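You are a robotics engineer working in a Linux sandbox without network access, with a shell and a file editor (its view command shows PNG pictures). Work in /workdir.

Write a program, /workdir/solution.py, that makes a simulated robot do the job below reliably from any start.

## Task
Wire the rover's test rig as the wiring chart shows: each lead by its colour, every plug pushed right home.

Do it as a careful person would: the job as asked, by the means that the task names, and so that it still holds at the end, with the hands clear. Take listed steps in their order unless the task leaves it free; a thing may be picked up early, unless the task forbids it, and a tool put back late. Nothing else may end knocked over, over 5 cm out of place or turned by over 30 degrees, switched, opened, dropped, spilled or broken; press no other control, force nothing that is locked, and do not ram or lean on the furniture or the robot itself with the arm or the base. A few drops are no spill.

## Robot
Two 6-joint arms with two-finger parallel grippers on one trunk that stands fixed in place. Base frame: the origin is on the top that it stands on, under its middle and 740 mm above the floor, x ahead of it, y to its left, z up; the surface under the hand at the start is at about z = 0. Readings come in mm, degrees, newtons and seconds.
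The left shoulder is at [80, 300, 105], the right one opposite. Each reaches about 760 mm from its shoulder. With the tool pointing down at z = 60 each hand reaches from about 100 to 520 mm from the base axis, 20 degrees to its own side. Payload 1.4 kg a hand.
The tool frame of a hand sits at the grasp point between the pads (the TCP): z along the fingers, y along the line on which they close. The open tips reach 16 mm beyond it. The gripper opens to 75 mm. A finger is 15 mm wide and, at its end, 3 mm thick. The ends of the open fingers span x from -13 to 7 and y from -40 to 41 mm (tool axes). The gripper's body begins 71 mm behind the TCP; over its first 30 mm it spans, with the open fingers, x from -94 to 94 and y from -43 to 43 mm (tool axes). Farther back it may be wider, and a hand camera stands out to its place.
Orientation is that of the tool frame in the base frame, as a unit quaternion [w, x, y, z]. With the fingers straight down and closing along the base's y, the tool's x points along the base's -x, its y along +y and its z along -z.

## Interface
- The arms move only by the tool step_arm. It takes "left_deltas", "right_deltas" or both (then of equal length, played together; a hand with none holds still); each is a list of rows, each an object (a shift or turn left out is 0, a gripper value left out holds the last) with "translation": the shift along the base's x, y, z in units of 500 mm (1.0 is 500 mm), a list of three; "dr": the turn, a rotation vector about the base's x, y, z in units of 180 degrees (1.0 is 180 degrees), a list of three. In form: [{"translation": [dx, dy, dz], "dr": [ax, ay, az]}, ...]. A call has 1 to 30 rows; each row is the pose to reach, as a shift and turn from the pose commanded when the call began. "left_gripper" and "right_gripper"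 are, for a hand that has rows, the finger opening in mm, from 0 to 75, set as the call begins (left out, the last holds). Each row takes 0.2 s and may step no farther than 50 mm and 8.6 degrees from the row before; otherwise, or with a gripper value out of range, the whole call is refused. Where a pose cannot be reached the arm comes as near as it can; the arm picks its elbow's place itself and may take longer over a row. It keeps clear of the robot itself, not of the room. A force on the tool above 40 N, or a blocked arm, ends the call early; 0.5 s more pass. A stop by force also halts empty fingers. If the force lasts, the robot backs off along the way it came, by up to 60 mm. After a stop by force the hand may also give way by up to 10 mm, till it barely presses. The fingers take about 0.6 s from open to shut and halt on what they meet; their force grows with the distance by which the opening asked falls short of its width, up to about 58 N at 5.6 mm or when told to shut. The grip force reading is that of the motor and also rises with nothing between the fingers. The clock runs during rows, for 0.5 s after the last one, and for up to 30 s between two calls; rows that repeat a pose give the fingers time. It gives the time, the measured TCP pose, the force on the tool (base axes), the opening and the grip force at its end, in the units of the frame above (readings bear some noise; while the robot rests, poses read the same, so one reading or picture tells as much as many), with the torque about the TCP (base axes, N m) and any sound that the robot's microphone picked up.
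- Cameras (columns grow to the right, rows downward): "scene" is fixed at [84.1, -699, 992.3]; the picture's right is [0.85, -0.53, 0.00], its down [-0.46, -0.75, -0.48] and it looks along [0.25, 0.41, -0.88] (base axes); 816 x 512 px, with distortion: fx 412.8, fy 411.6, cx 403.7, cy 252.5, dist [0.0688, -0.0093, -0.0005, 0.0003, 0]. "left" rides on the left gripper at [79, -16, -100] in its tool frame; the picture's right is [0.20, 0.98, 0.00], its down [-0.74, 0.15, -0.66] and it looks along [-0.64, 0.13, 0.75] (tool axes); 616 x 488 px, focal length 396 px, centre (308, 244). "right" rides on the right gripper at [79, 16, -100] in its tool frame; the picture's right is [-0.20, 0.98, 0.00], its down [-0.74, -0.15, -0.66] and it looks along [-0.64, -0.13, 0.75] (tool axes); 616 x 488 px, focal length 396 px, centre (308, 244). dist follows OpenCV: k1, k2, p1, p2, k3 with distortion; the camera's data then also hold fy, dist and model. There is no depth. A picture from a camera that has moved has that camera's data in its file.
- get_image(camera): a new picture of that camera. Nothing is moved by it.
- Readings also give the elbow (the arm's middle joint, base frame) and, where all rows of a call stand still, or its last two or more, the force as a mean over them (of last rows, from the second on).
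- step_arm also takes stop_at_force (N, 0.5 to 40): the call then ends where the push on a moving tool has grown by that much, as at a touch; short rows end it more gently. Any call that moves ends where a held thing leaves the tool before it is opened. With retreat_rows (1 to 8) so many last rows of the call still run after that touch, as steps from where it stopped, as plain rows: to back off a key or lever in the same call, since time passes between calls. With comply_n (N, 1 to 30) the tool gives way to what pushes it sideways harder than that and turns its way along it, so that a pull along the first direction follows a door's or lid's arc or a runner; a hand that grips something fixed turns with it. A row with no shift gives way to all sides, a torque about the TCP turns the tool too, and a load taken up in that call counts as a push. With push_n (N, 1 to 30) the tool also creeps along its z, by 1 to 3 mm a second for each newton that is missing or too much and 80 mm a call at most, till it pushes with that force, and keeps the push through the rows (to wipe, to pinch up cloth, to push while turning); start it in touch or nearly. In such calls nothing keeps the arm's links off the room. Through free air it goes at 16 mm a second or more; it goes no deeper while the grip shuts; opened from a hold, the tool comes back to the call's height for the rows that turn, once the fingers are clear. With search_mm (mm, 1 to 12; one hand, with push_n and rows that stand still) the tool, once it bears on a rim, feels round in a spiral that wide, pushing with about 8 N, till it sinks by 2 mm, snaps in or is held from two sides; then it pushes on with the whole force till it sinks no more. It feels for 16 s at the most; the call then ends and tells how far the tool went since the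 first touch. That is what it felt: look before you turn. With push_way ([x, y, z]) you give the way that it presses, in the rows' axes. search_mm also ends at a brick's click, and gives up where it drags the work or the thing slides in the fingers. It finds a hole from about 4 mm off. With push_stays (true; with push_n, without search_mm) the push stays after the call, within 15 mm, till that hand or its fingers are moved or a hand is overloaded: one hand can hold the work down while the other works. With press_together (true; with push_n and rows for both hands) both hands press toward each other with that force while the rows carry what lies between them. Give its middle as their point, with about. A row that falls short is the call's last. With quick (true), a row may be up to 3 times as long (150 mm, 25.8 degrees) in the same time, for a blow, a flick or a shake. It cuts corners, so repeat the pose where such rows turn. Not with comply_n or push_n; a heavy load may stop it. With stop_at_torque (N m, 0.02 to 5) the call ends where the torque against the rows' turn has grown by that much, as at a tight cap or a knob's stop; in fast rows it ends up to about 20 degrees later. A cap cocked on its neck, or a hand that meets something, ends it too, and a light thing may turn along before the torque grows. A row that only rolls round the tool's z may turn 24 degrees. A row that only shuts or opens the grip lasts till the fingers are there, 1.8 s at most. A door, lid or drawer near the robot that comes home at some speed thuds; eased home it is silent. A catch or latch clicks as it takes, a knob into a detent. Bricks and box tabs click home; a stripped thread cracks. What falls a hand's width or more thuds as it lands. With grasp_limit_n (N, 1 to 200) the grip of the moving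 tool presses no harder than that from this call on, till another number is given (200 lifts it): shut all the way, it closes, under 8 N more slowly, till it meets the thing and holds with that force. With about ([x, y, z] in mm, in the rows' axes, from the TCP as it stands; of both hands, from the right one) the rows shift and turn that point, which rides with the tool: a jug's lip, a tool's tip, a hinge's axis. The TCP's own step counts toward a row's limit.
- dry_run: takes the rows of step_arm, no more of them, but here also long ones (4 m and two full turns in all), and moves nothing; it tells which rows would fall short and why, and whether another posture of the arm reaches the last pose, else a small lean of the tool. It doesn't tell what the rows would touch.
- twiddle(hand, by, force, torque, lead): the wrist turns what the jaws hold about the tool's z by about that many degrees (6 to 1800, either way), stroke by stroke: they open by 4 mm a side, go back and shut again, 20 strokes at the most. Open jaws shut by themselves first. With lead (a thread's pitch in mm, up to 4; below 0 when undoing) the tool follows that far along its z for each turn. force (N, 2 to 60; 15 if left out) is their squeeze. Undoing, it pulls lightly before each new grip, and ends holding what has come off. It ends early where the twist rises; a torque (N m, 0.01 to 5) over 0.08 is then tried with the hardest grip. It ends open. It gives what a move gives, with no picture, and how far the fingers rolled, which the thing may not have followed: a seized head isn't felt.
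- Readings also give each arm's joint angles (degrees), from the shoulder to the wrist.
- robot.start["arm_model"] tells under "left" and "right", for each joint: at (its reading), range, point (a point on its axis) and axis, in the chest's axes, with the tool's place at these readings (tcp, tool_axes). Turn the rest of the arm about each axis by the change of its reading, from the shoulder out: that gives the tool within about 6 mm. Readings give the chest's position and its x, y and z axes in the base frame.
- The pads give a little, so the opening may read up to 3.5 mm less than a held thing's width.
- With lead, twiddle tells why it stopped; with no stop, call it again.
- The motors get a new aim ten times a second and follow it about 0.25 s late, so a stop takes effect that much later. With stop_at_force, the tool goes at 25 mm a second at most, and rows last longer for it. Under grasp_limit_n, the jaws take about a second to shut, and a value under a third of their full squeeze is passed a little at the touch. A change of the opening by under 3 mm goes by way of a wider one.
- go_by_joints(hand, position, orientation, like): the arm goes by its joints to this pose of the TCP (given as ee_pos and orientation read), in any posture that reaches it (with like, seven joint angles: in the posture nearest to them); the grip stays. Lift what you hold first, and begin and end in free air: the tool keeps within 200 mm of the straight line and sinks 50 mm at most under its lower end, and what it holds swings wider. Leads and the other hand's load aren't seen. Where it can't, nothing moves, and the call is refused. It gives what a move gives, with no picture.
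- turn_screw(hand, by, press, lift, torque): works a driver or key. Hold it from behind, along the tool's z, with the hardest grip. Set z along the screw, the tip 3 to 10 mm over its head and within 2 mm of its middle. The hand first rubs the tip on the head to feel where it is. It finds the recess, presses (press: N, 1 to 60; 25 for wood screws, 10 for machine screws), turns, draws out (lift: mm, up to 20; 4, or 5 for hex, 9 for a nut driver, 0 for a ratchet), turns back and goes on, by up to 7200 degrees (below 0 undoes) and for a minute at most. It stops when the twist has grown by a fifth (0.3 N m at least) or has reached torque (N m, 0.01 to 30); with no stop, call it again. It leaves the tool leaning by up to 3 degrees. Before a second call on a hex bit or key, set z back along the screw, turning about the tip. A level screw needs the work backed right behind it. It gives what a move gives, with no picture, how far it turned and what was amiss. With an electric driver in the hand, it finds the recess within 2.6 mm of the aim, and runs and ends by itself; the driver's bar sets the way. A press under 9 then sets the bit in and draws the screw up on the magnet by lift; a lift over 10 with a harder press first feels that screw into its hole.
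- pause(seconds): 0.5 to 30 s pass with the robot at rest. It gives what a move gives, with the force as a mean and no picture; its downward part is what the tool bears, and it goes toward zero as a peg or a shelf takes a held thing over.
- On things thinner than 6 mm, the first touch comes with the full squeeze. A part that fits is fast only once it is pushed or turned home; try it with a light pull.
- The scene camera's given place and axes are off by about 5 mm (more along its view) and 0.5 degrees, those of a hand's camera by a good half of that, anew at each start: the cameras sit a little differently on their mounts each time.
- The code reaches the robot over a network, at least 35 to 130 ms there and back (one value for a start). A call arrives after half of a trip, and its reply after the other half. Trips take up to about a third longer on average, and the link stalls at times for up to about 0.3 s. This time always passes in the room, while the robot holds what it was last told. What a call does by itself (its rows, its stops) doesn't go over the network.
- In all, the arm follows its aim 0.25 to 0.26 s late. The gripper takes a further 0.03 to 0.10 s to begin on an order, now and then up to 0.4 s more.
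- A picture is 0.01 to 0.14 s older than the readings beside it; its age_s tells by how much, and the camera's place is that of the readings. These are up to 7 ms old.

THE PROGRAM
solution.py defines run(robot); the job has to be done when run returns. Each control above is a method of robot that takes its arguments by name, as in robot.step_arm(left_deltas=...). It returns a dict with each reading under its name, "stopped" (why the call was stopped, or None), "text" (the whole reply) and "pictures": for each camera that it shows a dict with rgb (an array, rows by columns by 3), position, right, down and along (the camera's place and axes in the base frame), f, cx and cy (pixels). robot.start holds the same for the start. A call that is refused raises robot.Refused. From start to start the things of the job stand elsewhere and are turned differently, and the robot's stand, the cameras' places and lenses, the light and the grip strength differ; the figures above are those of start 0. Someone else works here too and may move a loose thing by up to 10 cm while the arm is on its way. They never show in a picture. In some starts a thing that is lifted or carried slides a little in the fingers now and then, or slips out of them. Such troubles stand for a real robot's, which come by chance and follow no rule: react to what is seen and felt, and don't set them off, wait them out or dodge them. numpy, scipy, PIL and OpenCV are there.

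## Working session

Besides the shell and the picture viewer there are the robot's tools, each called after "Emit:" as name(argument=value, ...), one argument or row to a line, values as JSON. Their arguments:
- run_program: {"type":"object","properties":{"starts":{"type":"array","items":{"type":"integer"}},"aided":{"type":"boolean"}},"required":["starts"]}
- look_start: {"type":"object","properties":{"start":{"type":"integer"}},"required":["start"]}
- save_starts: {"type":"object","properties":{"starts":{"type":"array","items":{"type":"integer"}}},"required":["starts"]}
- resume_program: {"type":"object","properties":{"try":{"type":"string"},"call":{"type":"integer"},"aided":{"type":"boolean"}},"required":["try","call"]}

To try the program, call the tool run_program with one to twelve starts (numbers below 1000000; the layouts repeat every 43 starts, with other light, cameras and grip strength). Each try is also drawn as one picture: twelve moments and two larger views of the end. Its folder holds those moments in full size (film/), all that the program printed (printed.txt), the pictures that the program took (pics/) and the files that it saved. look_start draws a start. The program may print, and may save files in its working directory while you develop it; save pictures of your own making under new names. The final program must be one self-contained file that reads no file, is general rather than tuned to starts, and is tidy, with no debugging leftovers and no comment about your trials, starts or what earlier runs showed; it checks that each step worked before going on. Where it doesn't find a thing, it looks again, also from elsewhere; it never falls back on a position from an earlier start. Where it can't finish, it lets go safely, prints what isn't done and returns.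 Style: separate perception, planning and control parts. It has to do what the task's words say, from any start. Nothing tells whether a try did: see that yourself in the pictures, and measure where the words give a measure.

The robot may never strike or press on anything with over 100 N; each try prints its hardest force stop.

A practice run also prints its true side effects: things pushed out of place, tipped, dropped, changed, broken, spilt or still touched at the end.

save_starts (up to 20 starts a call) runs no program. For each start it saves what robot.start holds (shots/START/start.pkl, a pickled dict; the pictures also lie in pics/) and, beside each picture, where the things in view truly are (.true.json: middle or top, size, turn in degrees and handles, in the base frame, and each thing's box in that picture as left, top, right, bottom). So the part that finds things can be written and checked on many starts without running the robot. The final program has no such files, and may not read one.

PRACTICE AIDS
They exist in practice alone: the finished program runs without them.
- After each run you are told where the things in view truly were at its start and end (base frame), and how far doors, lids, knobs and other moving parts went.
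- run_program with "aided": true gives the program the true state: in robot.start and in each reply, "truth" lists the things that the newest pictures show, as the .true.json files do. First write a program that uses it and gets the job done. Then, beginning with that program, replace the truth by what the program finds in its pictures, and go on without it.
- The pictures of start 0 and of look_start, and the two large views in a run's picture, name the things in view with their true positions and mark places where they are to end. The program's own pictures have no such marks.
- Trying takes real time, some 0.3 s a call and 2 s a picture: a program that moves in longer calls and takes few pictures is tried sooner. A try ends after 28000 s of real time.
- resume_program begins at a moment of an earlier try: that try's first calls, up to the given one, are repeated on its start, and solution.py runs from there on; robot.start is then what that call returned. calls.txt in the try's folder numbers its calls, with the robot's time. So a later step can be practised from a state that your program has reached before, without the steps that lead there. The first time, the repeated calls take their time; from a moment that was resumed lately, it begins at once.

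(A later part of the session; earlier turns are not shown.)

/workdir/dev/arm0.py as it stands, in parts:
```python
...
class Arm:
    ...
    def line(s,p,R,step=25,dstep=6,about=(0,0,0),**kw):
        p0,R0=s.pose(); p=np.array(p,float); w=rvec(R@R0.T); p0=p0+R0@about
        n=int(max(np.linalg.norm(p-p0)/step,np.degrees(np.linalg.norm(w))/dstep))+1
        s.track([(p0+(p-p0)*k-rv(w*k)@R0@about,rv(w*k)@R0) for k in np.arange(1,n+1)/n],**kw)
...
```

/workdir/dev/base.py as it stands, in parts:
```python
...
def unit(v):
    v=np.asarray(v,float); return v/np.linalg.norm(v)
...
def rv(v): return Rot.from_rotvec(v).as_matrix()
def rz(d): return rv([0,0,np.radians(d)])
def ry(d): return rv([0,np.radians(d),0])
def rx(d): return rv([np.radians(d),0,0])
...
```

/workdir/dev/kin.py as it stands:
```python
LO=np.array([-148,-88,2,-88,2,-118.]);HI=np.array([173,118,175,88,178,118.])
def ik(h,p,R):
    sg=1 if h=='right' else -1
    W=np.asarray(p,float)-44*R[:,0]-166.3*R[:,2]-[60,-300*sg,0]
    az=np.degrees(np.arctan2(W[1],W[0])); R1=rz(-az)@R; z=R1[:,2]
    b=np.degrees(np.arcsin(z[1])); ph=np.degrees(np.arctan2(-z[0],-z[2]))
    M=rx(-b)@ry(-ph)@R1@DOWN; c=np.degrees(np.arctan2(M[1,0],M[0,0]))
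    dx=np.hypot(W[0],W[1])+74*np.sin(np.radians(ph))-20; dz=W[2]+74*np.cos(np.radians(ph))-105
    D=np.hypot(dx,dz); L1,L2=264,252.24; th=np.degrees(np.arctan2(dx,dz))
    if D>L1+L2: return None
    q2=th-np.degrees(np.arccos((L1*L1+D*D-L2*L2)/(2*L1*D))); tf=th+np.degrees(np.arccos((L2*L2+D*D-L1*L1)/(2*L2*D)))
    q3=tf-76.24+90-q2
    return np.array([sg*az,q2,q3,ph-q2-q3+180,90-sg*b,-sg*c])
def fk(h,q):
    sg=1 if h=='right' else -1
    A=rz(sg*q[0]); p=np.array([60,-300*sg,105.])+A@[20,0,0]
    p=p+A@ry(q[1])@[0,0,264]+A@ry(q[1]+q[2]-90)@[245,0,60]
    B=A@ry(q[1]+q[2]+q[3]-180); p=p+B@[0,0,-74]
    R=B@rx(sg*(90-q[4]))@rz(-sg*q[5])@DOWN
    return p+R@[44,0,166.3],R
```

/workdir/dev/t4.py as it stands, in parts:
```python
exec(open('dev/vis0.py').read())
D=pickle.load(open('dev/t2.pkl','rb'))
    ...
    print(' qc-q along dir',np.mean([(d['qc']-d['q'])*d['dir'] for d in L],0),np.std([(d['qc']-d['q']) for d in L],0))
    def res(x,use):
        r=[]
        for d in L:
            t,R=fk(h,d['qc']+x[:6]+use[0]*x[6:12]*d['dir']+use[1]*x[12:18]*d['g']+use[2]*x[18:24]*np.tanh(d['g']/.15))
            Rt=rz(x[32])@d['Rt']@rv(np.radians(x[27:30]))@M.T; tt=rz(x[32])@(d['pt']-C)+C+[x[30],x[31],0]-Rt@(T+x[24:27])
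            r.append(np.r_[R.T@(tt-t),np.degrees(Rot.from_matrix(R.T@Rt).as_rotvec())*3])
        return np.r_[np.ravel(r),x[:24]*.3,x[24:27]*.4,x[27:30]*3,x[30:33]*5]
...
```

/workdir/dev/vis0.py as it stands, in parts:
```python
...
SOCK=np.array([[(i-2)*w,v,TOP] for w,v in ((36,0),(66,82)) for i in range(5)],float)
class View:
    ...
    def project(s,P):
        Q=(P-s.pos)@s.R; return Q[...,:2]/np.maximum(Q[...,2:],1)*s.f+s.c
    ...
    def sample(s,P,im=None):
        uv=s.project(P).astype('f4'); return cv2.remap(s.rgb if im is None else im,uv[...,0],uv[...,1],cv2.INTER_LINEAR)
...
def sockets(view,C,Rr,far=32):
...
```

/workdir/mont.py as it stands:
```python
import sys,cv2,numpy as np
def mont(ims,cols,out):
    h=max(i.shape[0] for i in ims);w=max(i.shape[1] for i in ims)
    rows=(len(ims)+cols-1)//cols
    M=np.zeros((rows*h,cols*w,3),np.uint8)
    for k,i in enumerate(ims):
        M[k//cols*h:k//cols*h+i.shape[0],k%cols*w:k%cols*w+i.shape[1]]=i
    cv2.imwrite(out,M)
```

```bash
cd /workdir; python3 - <<'E'
import re
s=open('dev/t4.py').read()
i=s.index('    def res(x,use):')
s=s[:i]+'''    L=[d for d in L if d['rms']<.06]; qm=np.mean([d['qc'] for d in L],0); print(len(L),'q sd',np.std([d['qc'] for d in L],0))
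    def res(x,use):
        r=[]
        for d in L:
            t,R=fk(h,d['qc']+x[:6]+x[6:12]*d['dir']+use[0]*x[12:18]*d['g']+use[1]*x[18:24]*(d['qc']-qm)/57)
            W=rv(np.radians([x[33]*use[2],x[34]*use[2],x[32]]))
            Rt=W@d['Rt']@rv(np.radians(x[27:30]))@M.T; tt=W@(d['pt']-C)+C+[x[30],x[31],0]-Rt@(T+x[24:27])
            r.append(np.r_[R.T@(tt-t),np.degrees(Rot.from_matrix(R.T@Rt).as_rotvec())*3])
        return np.r_[np.ravel(r),x[:24]*.1,x[24:27]*.2,x[27:30]*3,x[30:33]*3,x[33:]*.1]
    for use in ((0,0,0),(0,1,0),(0,0,1),(1,0,1),(1,1,1)):
        s=least_squares(res,np.zeros(35),args=(use,)); x=s.x
        print(use,s.fun[:len(L)*6].reshape(-1,6).std(0)/[1,1,1,3,3,3],'off',x[:6],'play',x[6:12],'\\n      flex',x[12:18],'gain',x[18:24],'mount',x[24:])
'''
open('dev/t5.py','w').write(s)
E
python3 dev/t5.py; python3 -c "
import pickle
for n in (12,20,28,3):
    s=pickle.load(open(f'shots/{n}/start.pkl','rb')); print(s['chest position'],s['chest axes'],s['arm_model']['right']['point'][:2])"
```

```text
030_start12 [  78.37   15.52 -100.67]
 qc-q along dir [0.   0.   0.   0.04 0.08 0.09] [0.08 0.13 0.14 0.1  0.11 0.14]
46 q sd [10.94  9.71 11.3   9.06 10.15 52.33]
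(0, 0, 0) [0.5  0.34 0.26 0.09 0.13 0.06] off [ 1.1  -0.05  0.76 -0.99  0.98 -3.24] play [-0.18 -0.04 -0.01 -0.11 -0.16 -0.13] 
      flex [ 0.  0.  0.  0. -0.  0.] gain [-0.  0. -0.  0. -0. -0.] mount [ 4.06 -1.99 -5.53  0.02 -0.06 -0.08  0.   -0.09  0.37  0.    0.  ]
(0, 1, 0) [0.48 0.34 0.27 0.09 0.11 0.07] off [ 1.1  -0.05  0.57 -0.8   0.96 -3.27] play [-0.18 -0.04 -0.01 -0.12 -0.16 -0.13] 
      flex [-0.  0. -0. -0.  0.  0.] gain [-0.11 -0.1  -0.17 -0.51 -0.26 -0.02] mount [ 4.19 -1.99 -4.68  0.07 -0.05 -0.07  0.03 -0.09  0.39  0.    0.  ]
(0, 0, 1) [0.45 0.33 0.23 0.07 0.12 0.06] off [ 0.92  0.4   0.32 -0.63  0.83 -3.29] play [-0.18 -0.04 -0.02 -0.11 -0.16 -0.13] 
      flex [-0. -0. -0. -0. -0. -0.] gain [-0.  0. -0. -0. -0.  0.] mount [ 3.93 -1.9  -5.43 -0.04 -0.07 -0.09 -0.14 -0.13  0.24  0.04  0.46]
(1, 0, 1) [0.32 0.24 0.23 0.06 0.07 0.05] off [ 0.92  0.38 -0.9   0.04  0.82 -3.3 ] play [-0.18 -0.04 -0.02 -0.11 -0.16 -0.13] 
      flex [ 0.    0.06  0.21  0.56  0.72 -0.  ] gain [-0. -0.  0.  0. -0. -0.] mount [ 4.29 -1.8  -2.9  -0.04 -0.05 -0.07 -0.11 -0.12  0.25 -0.01  0.55]
(1, 1, 1) [0.3  0.21 0.23 0.06 0.07 0.05] off [ 0.92  0.5  -0.76 -0.07  0.82 -3.26] play [-0.18 -0.04 -0.02 -0.11 -0.17 -0.13] 
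      flex [0.   0.02 0.17 0.82 1.34 0.  ] gain [-0.16  0.21  0.17  0.57  0.38 -0.02] mount [ 4.39 -1.82 -3.39 -0.08 -0.06 -0.07 -0.05 -0.08  0.22 -0.01  0.56]
030_start28 [ 78.29 -16.29 -99.95]
 qc-q along dir [0.01 0.   0.02 0.07 0.05 0.06] [0.05 0.08 0.08 0.11 0.08 0.1 ]
48 q sd [17.2   9.43  9.33  8.28 17.18 62.52]
(0, 0, 0) [0.58 0.52 0.71 0.17 0.17 0.15] off [ 0.04 -0.64  1.58 -1.78  0.03  2.12] play [-0.2  -0.05 -0.01 -0.07 -0.14 -0.11] 
      flex [ 0.  0.  0. -0. -0. -0.] gain [-0. -0.  0. -0. -0. -0.] mount [ 2.62 -2.08 -7.82  0.4  -0.08 -0.09  0.56 -0.08 -0.44  0.    0.  ]
(0, 1, 0) [0.5  0.47 0.66 0.13 0.16 0.13] off [ 0.   -0.77  1.4  -1.45  0.07  2.25] play [-0.2  -0.06 -0.02 -0.08 -0.13 -0.09] 
      flex [-0. -0.  0. -0. -0.  0.] gain [ 0.47  0.04 -0.44 -1.23  0.21  0.08] mount [ 2.48 -2.27 -6.36  0.37 -0.05 -0.06  0.33 -0.04 -0.29  0.    0.  ]
(0, 0, 1) [0.34 0.34 0.34 0.1  0.15 0.07] off [-0.34  0.46  0.49 -0.9  -0.27  2.18] play [-0.2  -0.04 -0.01 -0.07 -0.14 -0.11] 
      flex [-0. -0. -0.  0. -0. -0.] gain [ 0.  0.  0. -0.  0.  0.] mount [ 2.04 -1.86 -7.42  0.15 -0.04 -0.05  0.26 -0.07 -0.06 -0.08  1.14]
(1, 0, 1) [0.23 0.26 0.19 0.07 0.06 0.06] off [-0.34  0.36  0.26 -0.18 -0.27  2.23] play [-0.2  -0.04 -0.02 -0.08 -0.14 -0.11] 
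      flex [-0.    0.14 -0.18  0.76  0.96  0.  ] gain [ 0. -0. -0.  0.  0.  0.] mount [ 2.33 -1.86 -5.06  0.18 -0.04 -0.05  0.12 -0.03 -0.02  0.    1.31]
(1, 1, 1) [0.21 0.24 0.17 0.05 0.05 0.06] off [-0.34 -0.9   1.19 -0.32 -0.26  2.25] play [-0.2  -0.04 -0.02 -0.08 -0.14 -0.11] 
      flex [ 0.    0.7  -0.47  1.04  1.19 -0.  ] gain [ 0.14 -1.3   0.05  0.26  0.28  0.03] mount [ 2.31 -1.86 -5.22  0.18 -0.04 -0.05  0.06 -0.02 -0.   -0.03  1.18]
030_start20 [  79.34   16.02 -100.55]
 qc-q along dir [-0.   -0.03  0.    0.08  0.07  0.09] [0.08 0.09 0.1  0.11 0.09 0.13]
34 q sd [ 9.74  7.71  8.55  6.82  9.03 47.06]
(0, 0, 0) [0.62 1.01 1.5  0.11 0.12 0.06] off [ 0.58 -2.3   3.97 -5.23 -1.3  -2.16] play [-0.17 -0.04  0.01 -0.06 -0.13 -0.1 ] 
      flex [-0. -0.  0. -0.  0. -0.] gain [-0.  0.  0. -0. -0. -0.] mount [-0.87 -0.29 -4.11 -0.02  0.08  0.08  1.13  0.33  0.77  0.    0.  ]
(0, 1, 0) [0.39 0.52 0.47 0.19 0.17 0.15] off [ 0.5  -2.69  3.11 -3.85 -1.26 -2.15] play [-0.17 -0.   -0.01 -0.07 -0.13 -0.12] 
      flex [-0.  0. -0. -0.  0.  0.] gain [ 1.26  1.54 -0.63 -1.23 -1.08  0.16] mount [-1.26 -0.05  2.04  0.14 -0.02 -0.02  0.35 -0.    0.7   0.    0.  ]
(0, 0, 1) [0.38 0.67 1.2  0.17 0.23 0.04] off [ 0.15 -0.2   1.61 -3.31 -1.68 -2.25] play [-0.17 -0.05 -0.02 -0.05 -0.13 -0.11] 
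      flex [ 0. -0. -0. -0. -0.  0.] gain [ 0. -0.  0.  0.  0. -0.] mount [-1.77  0.12 -3.69 -0.34  0.1   0.1   0.82  0.26  0.48 -0.12  1.97]
(1, 0, 1) [0.4  0.5  0.38 0.13 0.13 0.04] off [ 0.35 -1.71  4.85 -2.33 -1.41 -2.07] play [-0.17 -0.01 -0.01 -0.04 -0.16 -0.11] 
      flex [-0.    0.49 -1.56  1.6   3.39  0.  ] gain [-0. -0.  0. -0. -0.  0.] mount [-1.05  0.12  0.59 -0.18  0.06  0.06  0.27  0.01  0.48 -0.36  1.69]
(1, 1, 1) [0.28 0.33 0.27 0.1  0.09 0.11] off [ 0.32 -6.37  8.13 -2.74 -1.42 -2.13] play [-0.16 -0.01 -0.02 -0.05 -0.14 -0.12] 
      flex [-0.    2.13 -2.57  2.3   1.16  0.  ] gain [ 0.82 -3.94 -0.06  0.37 -0.65  0.13] mount [-1.57  0.07  0.96 -0.13  0.01  0.01  0.17 -0.04  0.52 -0.16  1.21]
[-0.0, 0.0, 105.1] [[1.0, 0.0, 0.0], [0.0, 1.0, 0.0], [0.0, 0.0, 1.0]] [[60.0, -300.0, -40.9], [72.8, -315.4, 0.0]]
[-0.1, 0.1, 104.9] [[1.0, 0.0, 0.0], [0.0, 1.0, 0.0], [0.0, 0.0, 1.0]] [[60.0, -300.0, -40.9], [80.0, -299.8, 0.0]]
[0.0, -0.0, 104.9] [[1.0, 0.0, 0.0], [0.0, 1.0, 0.0], [0.0, 0.0, 1.0]] [[60.0, -300.0, -40.9], [80.0, -299.8, 0.0]]
[-0.0, 0.0, 105.0] [[1.0, 0.0, 0.0], [0.0, 1.0, 0.0], [0.0, 0.0, 1.0]] [[60.0, -300.0, -40.9], [74.4, -313.9, 0.0]]
```

```bash
cd /workdir; python3 - <<'E'
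s=open('dev/t4.py').read()
i=s.index('    def res(x,use):')
s=s[:i]+'''    L=[d for d in L if d['rms']<.06]; sg=1 if h=='right' else -1
    def feats(d):
        q=d['qc']; A=rz(sg*q[0]); O=np.array([60,-300*sg,0.]); S=O+[0,0,105]+A@[20,0,0]; F2=A@ry(q[1]); E=S+F2@[0,0,264]; F3=A@ry(q[1]+q[2]-90); J=E+F3@[245,0,60]
        B=A@ry(q[1]+q[2]+q[3]-180); W=J+B@[0,0,-74]; F5=B@rx(sg*(90-q[4])); p,R=fk(h,q); F={}
        rot=lambda a,o: np.r_[np.cross(a,p-o)*np.pi/180,a]; tr=lambda a: np.r_[a,0,0,0]
        axes=[(A[:,2]*sg,O),(A[:,1],S),(A[:,1],E),(A[:,1],J),(-sg*B[:,0],W),(sg*R[:,2],W)]
        for k,(a,o) in enumerate(axes):
            F['off%d'%(k+1)]=rot(a,o); F['play%d'%(k+1)]=rot(a,o)*d['dir'][k]
            if 0<k<5: F['flex%d'%(k+1)]=rot(a,o)*d['g'][k]; F['sg%d'%(k+1)]=rot(a,o)*np.tanh(d['g'][k]/.15)
            F['sin%d'%(k+1)]=rot(a,o)*np.sin(np.radians(q[k])); F['cos%d'%(k+1)]=rot(a,o)*np.cos(np.radians(q[k]))
        for nm,Fr,o in (('base',np.eye(3),O),('l1',A,S),('l2',F2,E),('l3',F3,J),('l4',B,W),('l5',F5,W),('tool',R,p)):
            for k in range(3): F[nm+'t'+'xyz'[k]]=tr(Fr[:,k]); F[nm+'r'+'xyz'[k]]=rot(Fr[:,k],o)
        Rt=d['Rt']@M.T; tt=d['pt']-Rt@T
        return F,np.r_[tt-p,np.degrees(Rot.from_matrix(Rt@R.T).as_rotvec())]
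    FF=[feats(d) for d in L]; w=np.array([1,1,1,3,3,3]); y=np.concatenate([f[1]*w for f in FF]); col={k:np.concatenate([f[0][k]*w for f in FF]) for k in FF[0][0]}
    use=['off%d'%k for k in range(1,7)]+['play%d'%k for k in range(1,7)]+['toolt'+a for a in 'xyz']
    def fit(u):
        X=np.array([col[k] for k in u]).T; c=np.linalg.solve(X.T@X+.02*np.eye(len(u)),X.T@y); return (X@c-y).std(),c
    print('  ',fit(use)[0])
    for it in range(6):
        r=sorted((fit(use+[k])[0],k) for k in col if k not in use); use.append(r[0][1]); print('  ',[(k,round(float(e),2)) for e,k in r[:5]])
    print({k:round(float(c),2) for k,c in zip(use,fit(use)[1])})
'''
open('dev/t6.py','w').write(s)
E
python3 dev/t6.py
```

```text
030_start12 [  78.37   15.52 -100.67]
 qc-q along dir [0.   0.   0.   0.04 0.08 0.09] [0.08 0.13 0.14 0.1  0.11 0.14]
   0.38012260193246517
   [('sg4', 0.32), ('flex4', 0.33), ('basetz', 0.34), ('l1tz', 0.34), ('basery', 0.36)]
   [('basery', 0.29), ('baserx', 0.3), ('basetz', 0.31), ('l1tz', 0.31), ('basety', 0.31)]
   [('basetz', 0.27), ('l1tz', 0.27), ('basety', 0.27), ('sg5', 0.27), ('flex5', 0.27)]
   [('basety', 0.25), ('flex5', 0.25), ('sg5', 0.25), ('baserx', 0.26), ('cos5', 0.26)]
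   [('toolrx', 0.23), ('sg5', 0.23), ('flex5', 0.23), ('cos5', 0.24), ('l1tx', 0.24)]
   [('flex5', 0.21), ('sg5', 0.21), ('cos5', 0.22), ('flex2', 0.22), ('sin3', 0.22)]
{'off1': 0.6, 'off2': 0.47, 'off3': -0.4, 'off4': 0.18, 'off5': 0.82, 'off6': -3.35, 'play1': -0.18, 'play2': -0.04, 'play3': -0.02, 'play4': -0.12, 'play5': -0.16, 'play6': -0.13, 'tooltx': 4.07, 'toolty': -1.97, 'tooltz': -3.78, 'sg4': 0.17, 'basery': -0.58, 'basetz': -3.46, 'basety': 1.62, 'toolrx': -0.1, 'flex5': 0.65}
030_start28 [ 78.29 -16.29 -99.95]
 qc-q along dir [0.01 0.   0.02 0.07 0.05 0.06] [0.05 0.08 0.08 0.11 0.08 0.1 ]
   0.7863382307021047
   [('basery', 0.42), ('toolry', 0.68), ('l5ty', 0.69), ('baserx', 0.69), ('cos5', 0.71)]
   [('sg4', 0.34), ('flex4', 0.35), ('l1tz', 0.37), ('basetz', 0.37), ('flex3', 0.4)]
   [('sg5', 0.29), ('flex5', 0.3), ('basetx', 0.31), ('sin3', 0.31), ('cos3', 0.31)]
   [('toolry', 0.26), ('sin2', 0.27), ('flex2', 0.27), ('sin3', 0.27), ('cos3', 0.27)]
   [('sin2', 0.24), ('flex2', 0.24), ('sin3', 0.24), ('cos3', 0.24), ('basetx', 0.24)]
   [('toolrx', 0.22), ('l1tz', 0.23), ('basetz', 0.23), ('basetx', 0.23), ('sin3', 0.23)]
{'off1': -0.38, 'off2': 0.72, 'off3': 0.78, 'off4': -1.23, 'off5': -0.29, 'off6': 2.2, 'play1': -0.2, 'play2': -0.04, 'play3': -0.01, 'play4': -0.08, 'play5': -0.14, 'play6': -0.1, 'tooltx': 2.05, 'toolty': -1.95, 'tooltz': -5.15, 'basery': -1.35, 'sg4': 0.22, 'sg5': 0.25, 'toolry': -0.15, 'sin2': 0.33, 'toolrx': -0.09}
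030_start20 [  79.34   16.02 -100.55]
 qc-q along dir [-0.   -0.03  0.    0.08  0.07  0.09] [0.08 0.09 0.1  0.11 0.09 0.13]
   0.9530305736807403
   [('basetx', 0.33), ('l1tx', 0.6), ('l3tx', 0.7), ('flex2', 0.7), ('sin2', 0.71)]
   [('baserx', 0.26), ('flex4', 0.27), ('basety', 0.28), ('sg4', 0.28), ('flex3', 0.29)]
   [('flex4', 0.21), ('sg4', 0.23), ('l1tz', 0.23), ('basetz', 0.23), ('flex3', 0.24)]
   [('cos5', 0.19), ('sin4', 0.19), ('toolry', 0.2), ('cos4', 0.2), ('flex5', 0.2)]
   [('sin4', 0.18), ('basety', 0.18), ('cos4', 0.18), ('l1tz', 0.18), ('basetz', 0.18)]
   [('basety', 0.17), ('toolry', 0.17), ('sin2', 0.17), ('flex2', 0.17), ('l1ty', 0.18)]
{'off1': -0.59, 'off2': -0.43, 'off3': 0.34, 'off4': -4.81, 'off5': -1.42, 'off6': -2.58, 'play1': -0.17, 'play2': -0.01, 'play3': -0.02, 'play4': -0.06, 'play5': -0.12, 'play6': -0.09, 'tooltx': -1.87, 'toolty': 0.07, 'tooltz': 0.77, 'basetx': -13.09, 'baserx': -0.28, 'flex4': 0.82, 'cos5': 0.44, 'sin4': 1.38, 'basety': 1.19}
```

```bash
cd /workdir; cat > dev/t7.py <<'E'
exec(open('dev/vis0.py').read())
Rr=rz(-96); C=np.array([339,-196,0.])+Rr@[0,-60,0]; S=SOCK@Rr.T+C; ims=[]
for f in ('runs/024_start12/e00_right.pkl','runs/024_start12/e01_right.pkl'):
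    p=pickle.load(open(f,'rb'))['pic']; v=View(p); o=sockets(v,C,Rr); ids=list(o); px=np.array([o[i] for i in ids])
    r=least_squares(lambda x:np.r_[(View(p,v.pos+x[:3],rv(np.radians(x[3:]))@v.R).project(S[ids])-px).ravel(),x*.003],np.zeros(6)); print(ids,r.x,r.fun.std())
    v=View(p,v.pos+r.x[:3],rv(np.radians(r.x[3:]))@v.R); d=unit(S[1]+[0,0,20]-v.pos); a=unit(np.cross(d,[0,0,1])); print('elev',np.degrees(np.arcsin(-d[2])))
    U,Z=np.meshgrid(np.arange(-15,15,.07),np.arange(55,-10,-.07)); im=v.sample(S[1]+U[...,None]*a+Z[...,None]*[0,0,1.]); im=cv2.convertScaleAbs(im[:,:,::-1],alpha=1.7)
    for z in range(-5,55,5): cv2.line(im,(0,int((55-z)/.07)),(60,int((55-z)/.07)),(0,255,0)); cv2.putText(im,str(z),(0,int((55-z)/.07)-3),0,.5,(0,255,0))
    for u in range(-10,11,2): cv2.line(im,(int((u+15)/.07),0),(int((u+15)/.07),20),(0,255,0))
    ims.append(im)
for f,box in (('runs/029_start12/e04_right.png',(410,150,110,90)),('runs/004_start12/e01_right.png',(70,10,110,100)),('runs/029_start12/e02_right.png',(270,150,90,130))):
    x,y,w,h=box; im=cv2.resize(cv2.convertScaleAbs(cv2.imread(f)[y:y+h,x:x+w],alpha=1.4),None,fx=4,fy=4,interpolation=cv2.INTER_CUBIC); ims.append(im)
H=max(i.shape[0] for i in ims); ims=[np.pad(i,((0,H-i.shape[0]),(0,4),(0,0))) for i in ims]; cv2.imwrite('v/m.png',np.hstack(ims))
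E
python3 dev/t7.py
```

```text
[0, 2, 3, 4, 5, 8] [-7.39 -5.33 -1.73 -1.07 -1.25  3.73] 0.01850985250046271
elev 44.08143056688912
[0, 2, 3, 4, 5, 6, 7, 8] [-9.28 -5.92 -1.88 -1.4  -0.77  3.66] 0.03470172585524159
elev 50.88007611608359
```

View /workdir/v/m.png

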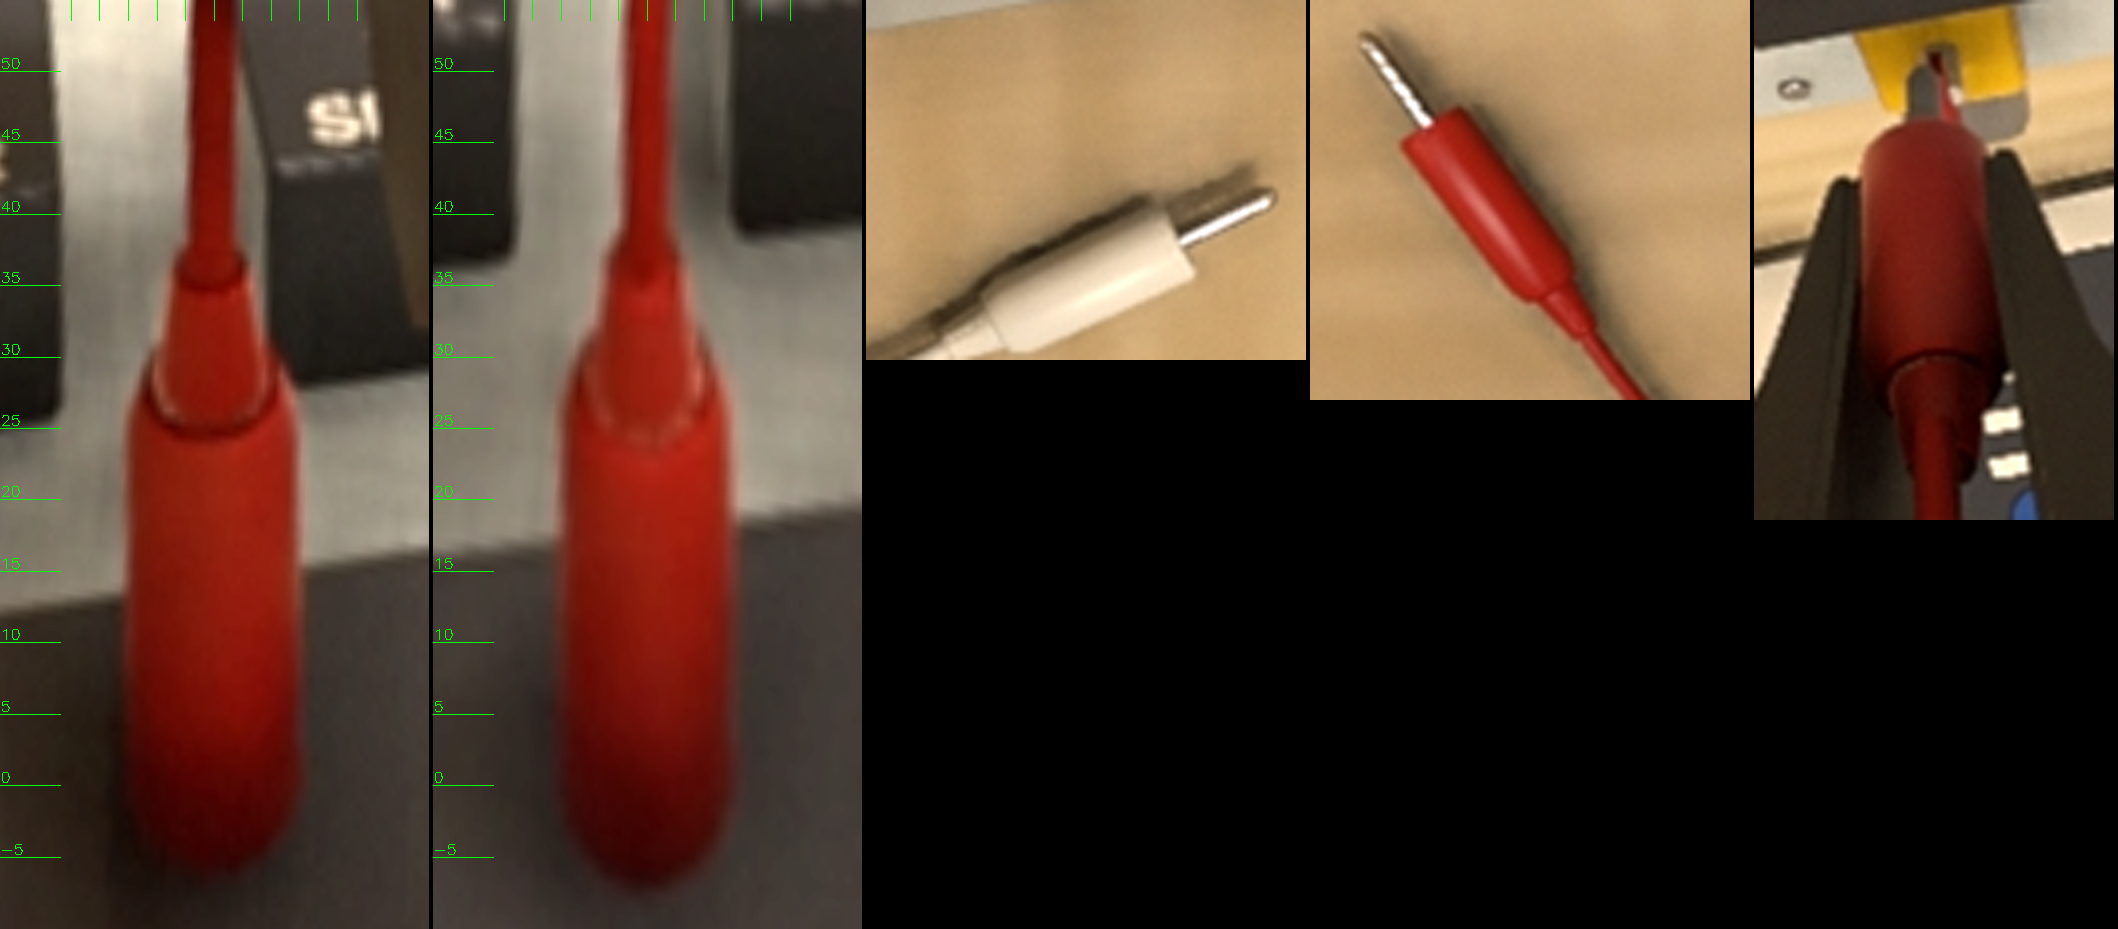

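```bash
cd /workdir; ls; ls dev src; wc -l dev/*.py | tail -60; cat dev/base.py dev/kin.py dev/arm0.py
```

```text
dev
lay.py
m.py
mont.py
pics
runs
shots
solution.py
src
start0
v
z.py
dev:
arm0.py
base.py
cal1.pkl
cal1.py
cal2.py
db.py
e1.py
e10.py
e11.py
e12.py
e13.py
e14.py
e15.py
e16.py
e17.py
e18.py
e19.py
e2.py
e3.py
e4.py
e5.py
e6.py
e7.py
e8.py
e9.py
kin.py
kp.py
pl.py
rect.py
side.py
t1.py
t2.pkl
t2.py
t3.py
t4.py
t5.py
t6.py
t7.py
vis0.py
x0.py
x1.py

src:
   63 dev/arm0.py
   45 dev/base.py
   49 dev/cal1.py
   30 dev/cal2.py
   22 dev/db.py
   23 dev/e1.py
   15 dev/e10.py
   23 dev/e11.py
   15 dev/e12.py
    5 dev/e13.py
    9 dev/e14.py
    9 dev/e15.py
   11 dev/e16.py
   32 dev/e17.py
    8 dev/e18.py
   29 dev/e19.py
   12 dev/e2.py
   14 dev/e3.py
   18 dev/e4.py
   17 dev/e5.py
   11 dev/e6.py
   12 dev/e7.py
   13 dev/e8.py
   15 dev/e9.py
   20 dev/kin.py
   25 dev/kp.py
   18 dev/pl.py
   17 dev/rect.py
   18 dev/side.py
   11 dev/t1.py
    9 dev/t2.py
    9 dev/t3.py
   32 dev/t4.py
   34 dev/t5.py
   44 dev/t6.py
   13 dev/t7.py
   63 dev/vis0.py
   46 dev/x0.py
   47 dev/x1.py
  906 total
import numpy as np, cv2, pickle, time
from scipy.spatial.transform import Rotation as Rot
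def unit(v):
    v=np.asarray(v,float); return v/np.linalg.norm(v)
def qmat(q): return Rot.from_quat([q[1],q[2],q[3],q[0]]).as_matrix()
def rv(v): return Rot.from_rotvec(v).as_matrix()
def rz(d): return rv([0,0,np.radians(d)])
def ry(d): return rv([0,np.radians(d),0])
def rx(d): return rv([np.radians(d),0,0])
DOWN=np.diag([-1.,1,-1])
def tool(yaw,tilt=0):
    "tilt>0: fingers point ahead (camera under)"
    return rz(yaw)@ry(-tilt)@DOWN
class Bot:
    def __init__(s,robot,tag='e'):
        s.r=robot; s.last=robot.start; s.n=0; s.tag=tag
    def pose(s,h): return np.array(s.last[h+'_ee_pos']),qmat(s.last[h+'_orientation'])
    def show(s,h,msg=''):
        L=s.last
        print(msg,'t',L['time'],h,L[h+'_ee_pos'],L[h+'_orientation'],'F',L[h+'_contact_force'],'T',L[h+'_ft_torque'],'w',L[h+'_gripper_width'],L[h+'_finger_force'],'q',L[h+'_joint angles'],'stop',L['stopped'],[ (k,L[k]) for k in L if 'sound' in k])
    def delta(s,h,dp,dr=(0,0,0),grip=None,step=35,dstep=7,hold=0,**kw):
        dp=np.array(dp,float);dr=np.array(dr,float)
        n=max(1,int(np.ceil(max(np.linalg.norm(dp)/step,np.degrees(np.linalg.norm(dr))/dstep))))
        k=int(np.ceil(n/(30-hold))); m=int(np.ceil(n/k))
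        for j in range(k):
            rows=[dict(translation=list(dp/k*(i+1)/m/500),dr=list(dr/k*(i+1)/m/np.pi)) for i in range(m)]
            rows+=[rows[-1]]*hold
            a={h+'_deltas':rows}
            if grip is not None: a[h+'_gripper']=grip
            s.last=s.r.step_arm(**a,**kw)
            if s.last['stopped']: break
        return s.last
    def go(s,h,p,R,fix=1,**kw):
        for i in range(fix+1):
            p0,R0=s.pose(h)
            s.delta(h,np.array(p)-p0,Rot.from_matrix(R@R0.T).as_rotvec(),**kw)
            if s.last['stopped']: break
        s.show(h,'go')
    def snap(s,*cams):
        for c in cams:
            r=s.r.get_image(camera=c)
            d={k:v for k,v in s.last.items() if k!='pictures'}; d['pic']=r['pictures'][c]; d['truth']=r.get('truth'); d['cam']=c
            pickle.dump(d,open(f'{s.tag}{s.n:02d}_{c}.pkl','wb'))
            cv2.imwrite(f'{s.tag}{s.n:02d}_{c}.png',d['pic']['rgb'][:,:,::-1])
        s.n+=1
LO=np.array([-148,-88,2,-88,2,-118.]);HI=np.array([173,118,175,88,178,118.])
def ik(h,p,R):
    sg=1 if h=='right' else -1
    W=np.asarray(p,float)-44*R[:,0]-166.3*R[:,2]-[60,-300*sg,0]
    az=np.degrees(np.arctan2(W[1],W[0])); R1=rz(-az)@R; z=R1[:,2]
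    b=np.degrees(np.arcsin(z[1])); ph=np.degrees(np.arctan2(-z[0],-z[2]))
    M=rx(-b)@ry(-ph)@R1@DOWN; c=np.degrees(np.arctan2(M[1,0],M[0,0]))
    dx=np.hypot(W[0],W[1])+74*np.sin(np.radians(ph))-20; dz=W[2]+74*np.cos(np.radians(ph))-105
    D=np.hypot(dx,dz); L1,L2=264,252.24; th=np.degrees(np.arctan2(dx,dz))
    if D>L1+L2: return None
    q2=th-np.degrees(np.arccos((L1*L1+D*D-L2*L2)/(2*L1*D))); tf=th+np.degrees(np.arccos((L2*L2+D*D-L1*L1)/(2*L2*D)))
    q3=tf-76.24+90-q2
    return np.array([sg*az,q2,q3,ph-q2-q3+180,90-sg*b,-sg*c])
def fk(h,q):
    sg=1 if h=='right' else -1
    A=rz(sg*q[0]); p=np.array([60,-300*sg,105.])+A@[20,0,0]
    p=p+A@ry(q[1])@[0,0,264]+A@ry(q[1]+q[2]-90)@[245,0,60]
    B=A@ry(q[1]+q[2]+q[3]-180); p=p+B@[0,0,-74]
    R=B@rx(sg*(90-q[4]))@rz(-sg*q[5])@DOWN
    return p+R@[44,0,166.3],R
np.set_printoptions(precision=1,suppress=True,linewidth=200)
def mq(R):
    x,y,z,w=Rot.from_matrix(R).as_quat(); return [w,x,y,z]
def rvec(R): return Rot.from_matrix(R).as_rotvec()
PLAY=np.array([.4,1.15,1.0,.65,.6,.7])
class Arm:
    def __init__(s,b,h,off=np.zeros(6)):
        s.b=b;s.h=h;s.off=np.array(off,float);s.cmd=None
    def q(s):
        return ik(s.h,*s.b.pose(s.h))
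    def pose(s): return fk(s.h,s.q()+s.off)
    def sync(s):
        p,R=s.b.pose(s.h); s.b.last=s.b.r.go_by_joints(hand=s.h,position=list(p),orientation=mq(R)); s.cmd=ik(s.h,p,R)
    def play(s,qs,grip=None,**kw):
        qs=list(qs); out=[]; a=s.cmd
        for q in qs:
            n=1
            while True:
                F=[fk(s.h,a+(q-a)*i/n) for i in range(n+1)]
                if all(np.linalg.norm(f[0]-g[0])<42 and np.linalg.norm(rvec(f[1]@g[1].T))<.135 for f,g in zip(F,F[1:])): break
                n+=1
            out+=[a+(q-a)*(i+1)/n for i in range(n)]; a=q
        while out:
            c,out=out[:30],out[30:]; p0,R0=fk(s.h,s.cmd)
            rows=[dict(translation=list((p-p0)/500),dr=list(rvec(R@R0.T)/np.pi)) for p,R in (fk(s.h,q) for q in c)]
            a={s.h+'_deltas':rows}
            if grip is not None: a[s.h+'_gripper']=grip
            s.b.last=s.b.r.step_arm(**a,**kw); s.cmd=c[-1]
            if s.b.last['stopped'] or 'reach' in s.b.last['text']: print('!!',s.b.last['stopped'],[l for l in s.b.last['text'].split('\n') if 'reach' in l])
            for l in s.b.last['text'].split('\n'):
                if 'heard' in l: print('   ',l)
            if s.b.last['stopped'] or 'reach' in s.b.last['text']: s.sync(); return
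    def track(s,poses,**kw):
        q=s.q(); lead=np.clip(s.cmd-q,-PLAY,PLAY); rows=[]
        for p,R in poses:
            t=ik(s.h,p,R)-s.off; d=t-q; m=np.abs(d)>.08
            lead=np.where(m,np.sign(d)*PLAY,lead); q=np.where(m,t,q); rows.append(t+lead)
        s.play(rows,**kw)
    def line(s,p,R,step=25,dstep=6,about=(0,0,0),**kw):
        p0,R0=s.pose(); p=np.array(p,float); w=rvec(R@R0.T); p0=p0+R0@about
        n=int(max(np.linalg.norm(p-p0)/step,np.degrees(np.linalg.norm(w))/dstep))+1
        s.track([(p0+(p-p0)*k-rv(w*k)@R0@about,rv(w*k)@R0) for k in np.arange(1,n+1)/n],**kw)
    def settle(s,p,R,tol=.7,n=4,about=(0,0,0)):
        p=np.array(p,float)-R@about; t=ik(s.h,p,R)-s.off
        for i in range(n):
            if np.linalg.norm(s.pose()[0]-p)<tol: break
            q=s.q(); e=t-q; lead=s.cmd-q
            loaded=lead*np.sign(e)>.6*PLAY
            new=np.where(np.abs(e)<.08,s.cmd,np.where(loaded,s.cmd+e,t+np.sign(e)*PLAY*.9))
            s.play([new])
        pass
    def go(s,p,R,about=(0,0,0),**kw):
        s.line(p,R,about=about,**kw); s.settle(p,R,about=about)
    def grip(s,w,**kw): s.play([s.cmd]*3,grip=w,**kw)
    def show(s,m=''):
        p,R=s.pose(); L=s.b.last; print(m,L['time'],'p',p,'z',R[:,2]*57.3,'F',L[s.h+'_contact_force'],'w',L[s.h+'_gripper_width'],L[s.h+'_finger_force'],'e',s.cmd-s.q())
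    def truth(s,col,every=False):
        out=[]
        for t in s.b.r.get_image(camera=s.h)['truth']:
            if t['name']==col+' jack plug' and (every or np.linalg.norm(t['centre']-s.pose()[0])<50):
                a,b=np.radians([t['yaw']+90,t['tilt']]); d=np.array([np.sin(b)*np.cos(a),np.sin(b)*np.sin(a),np.cos(b)]); p,R=s.pose()
                print('   truth',t['centre'],t['yaw'],t['tilt'],'in tool',R.T@(t['centre']-p)); out.append(t)
        return out
```

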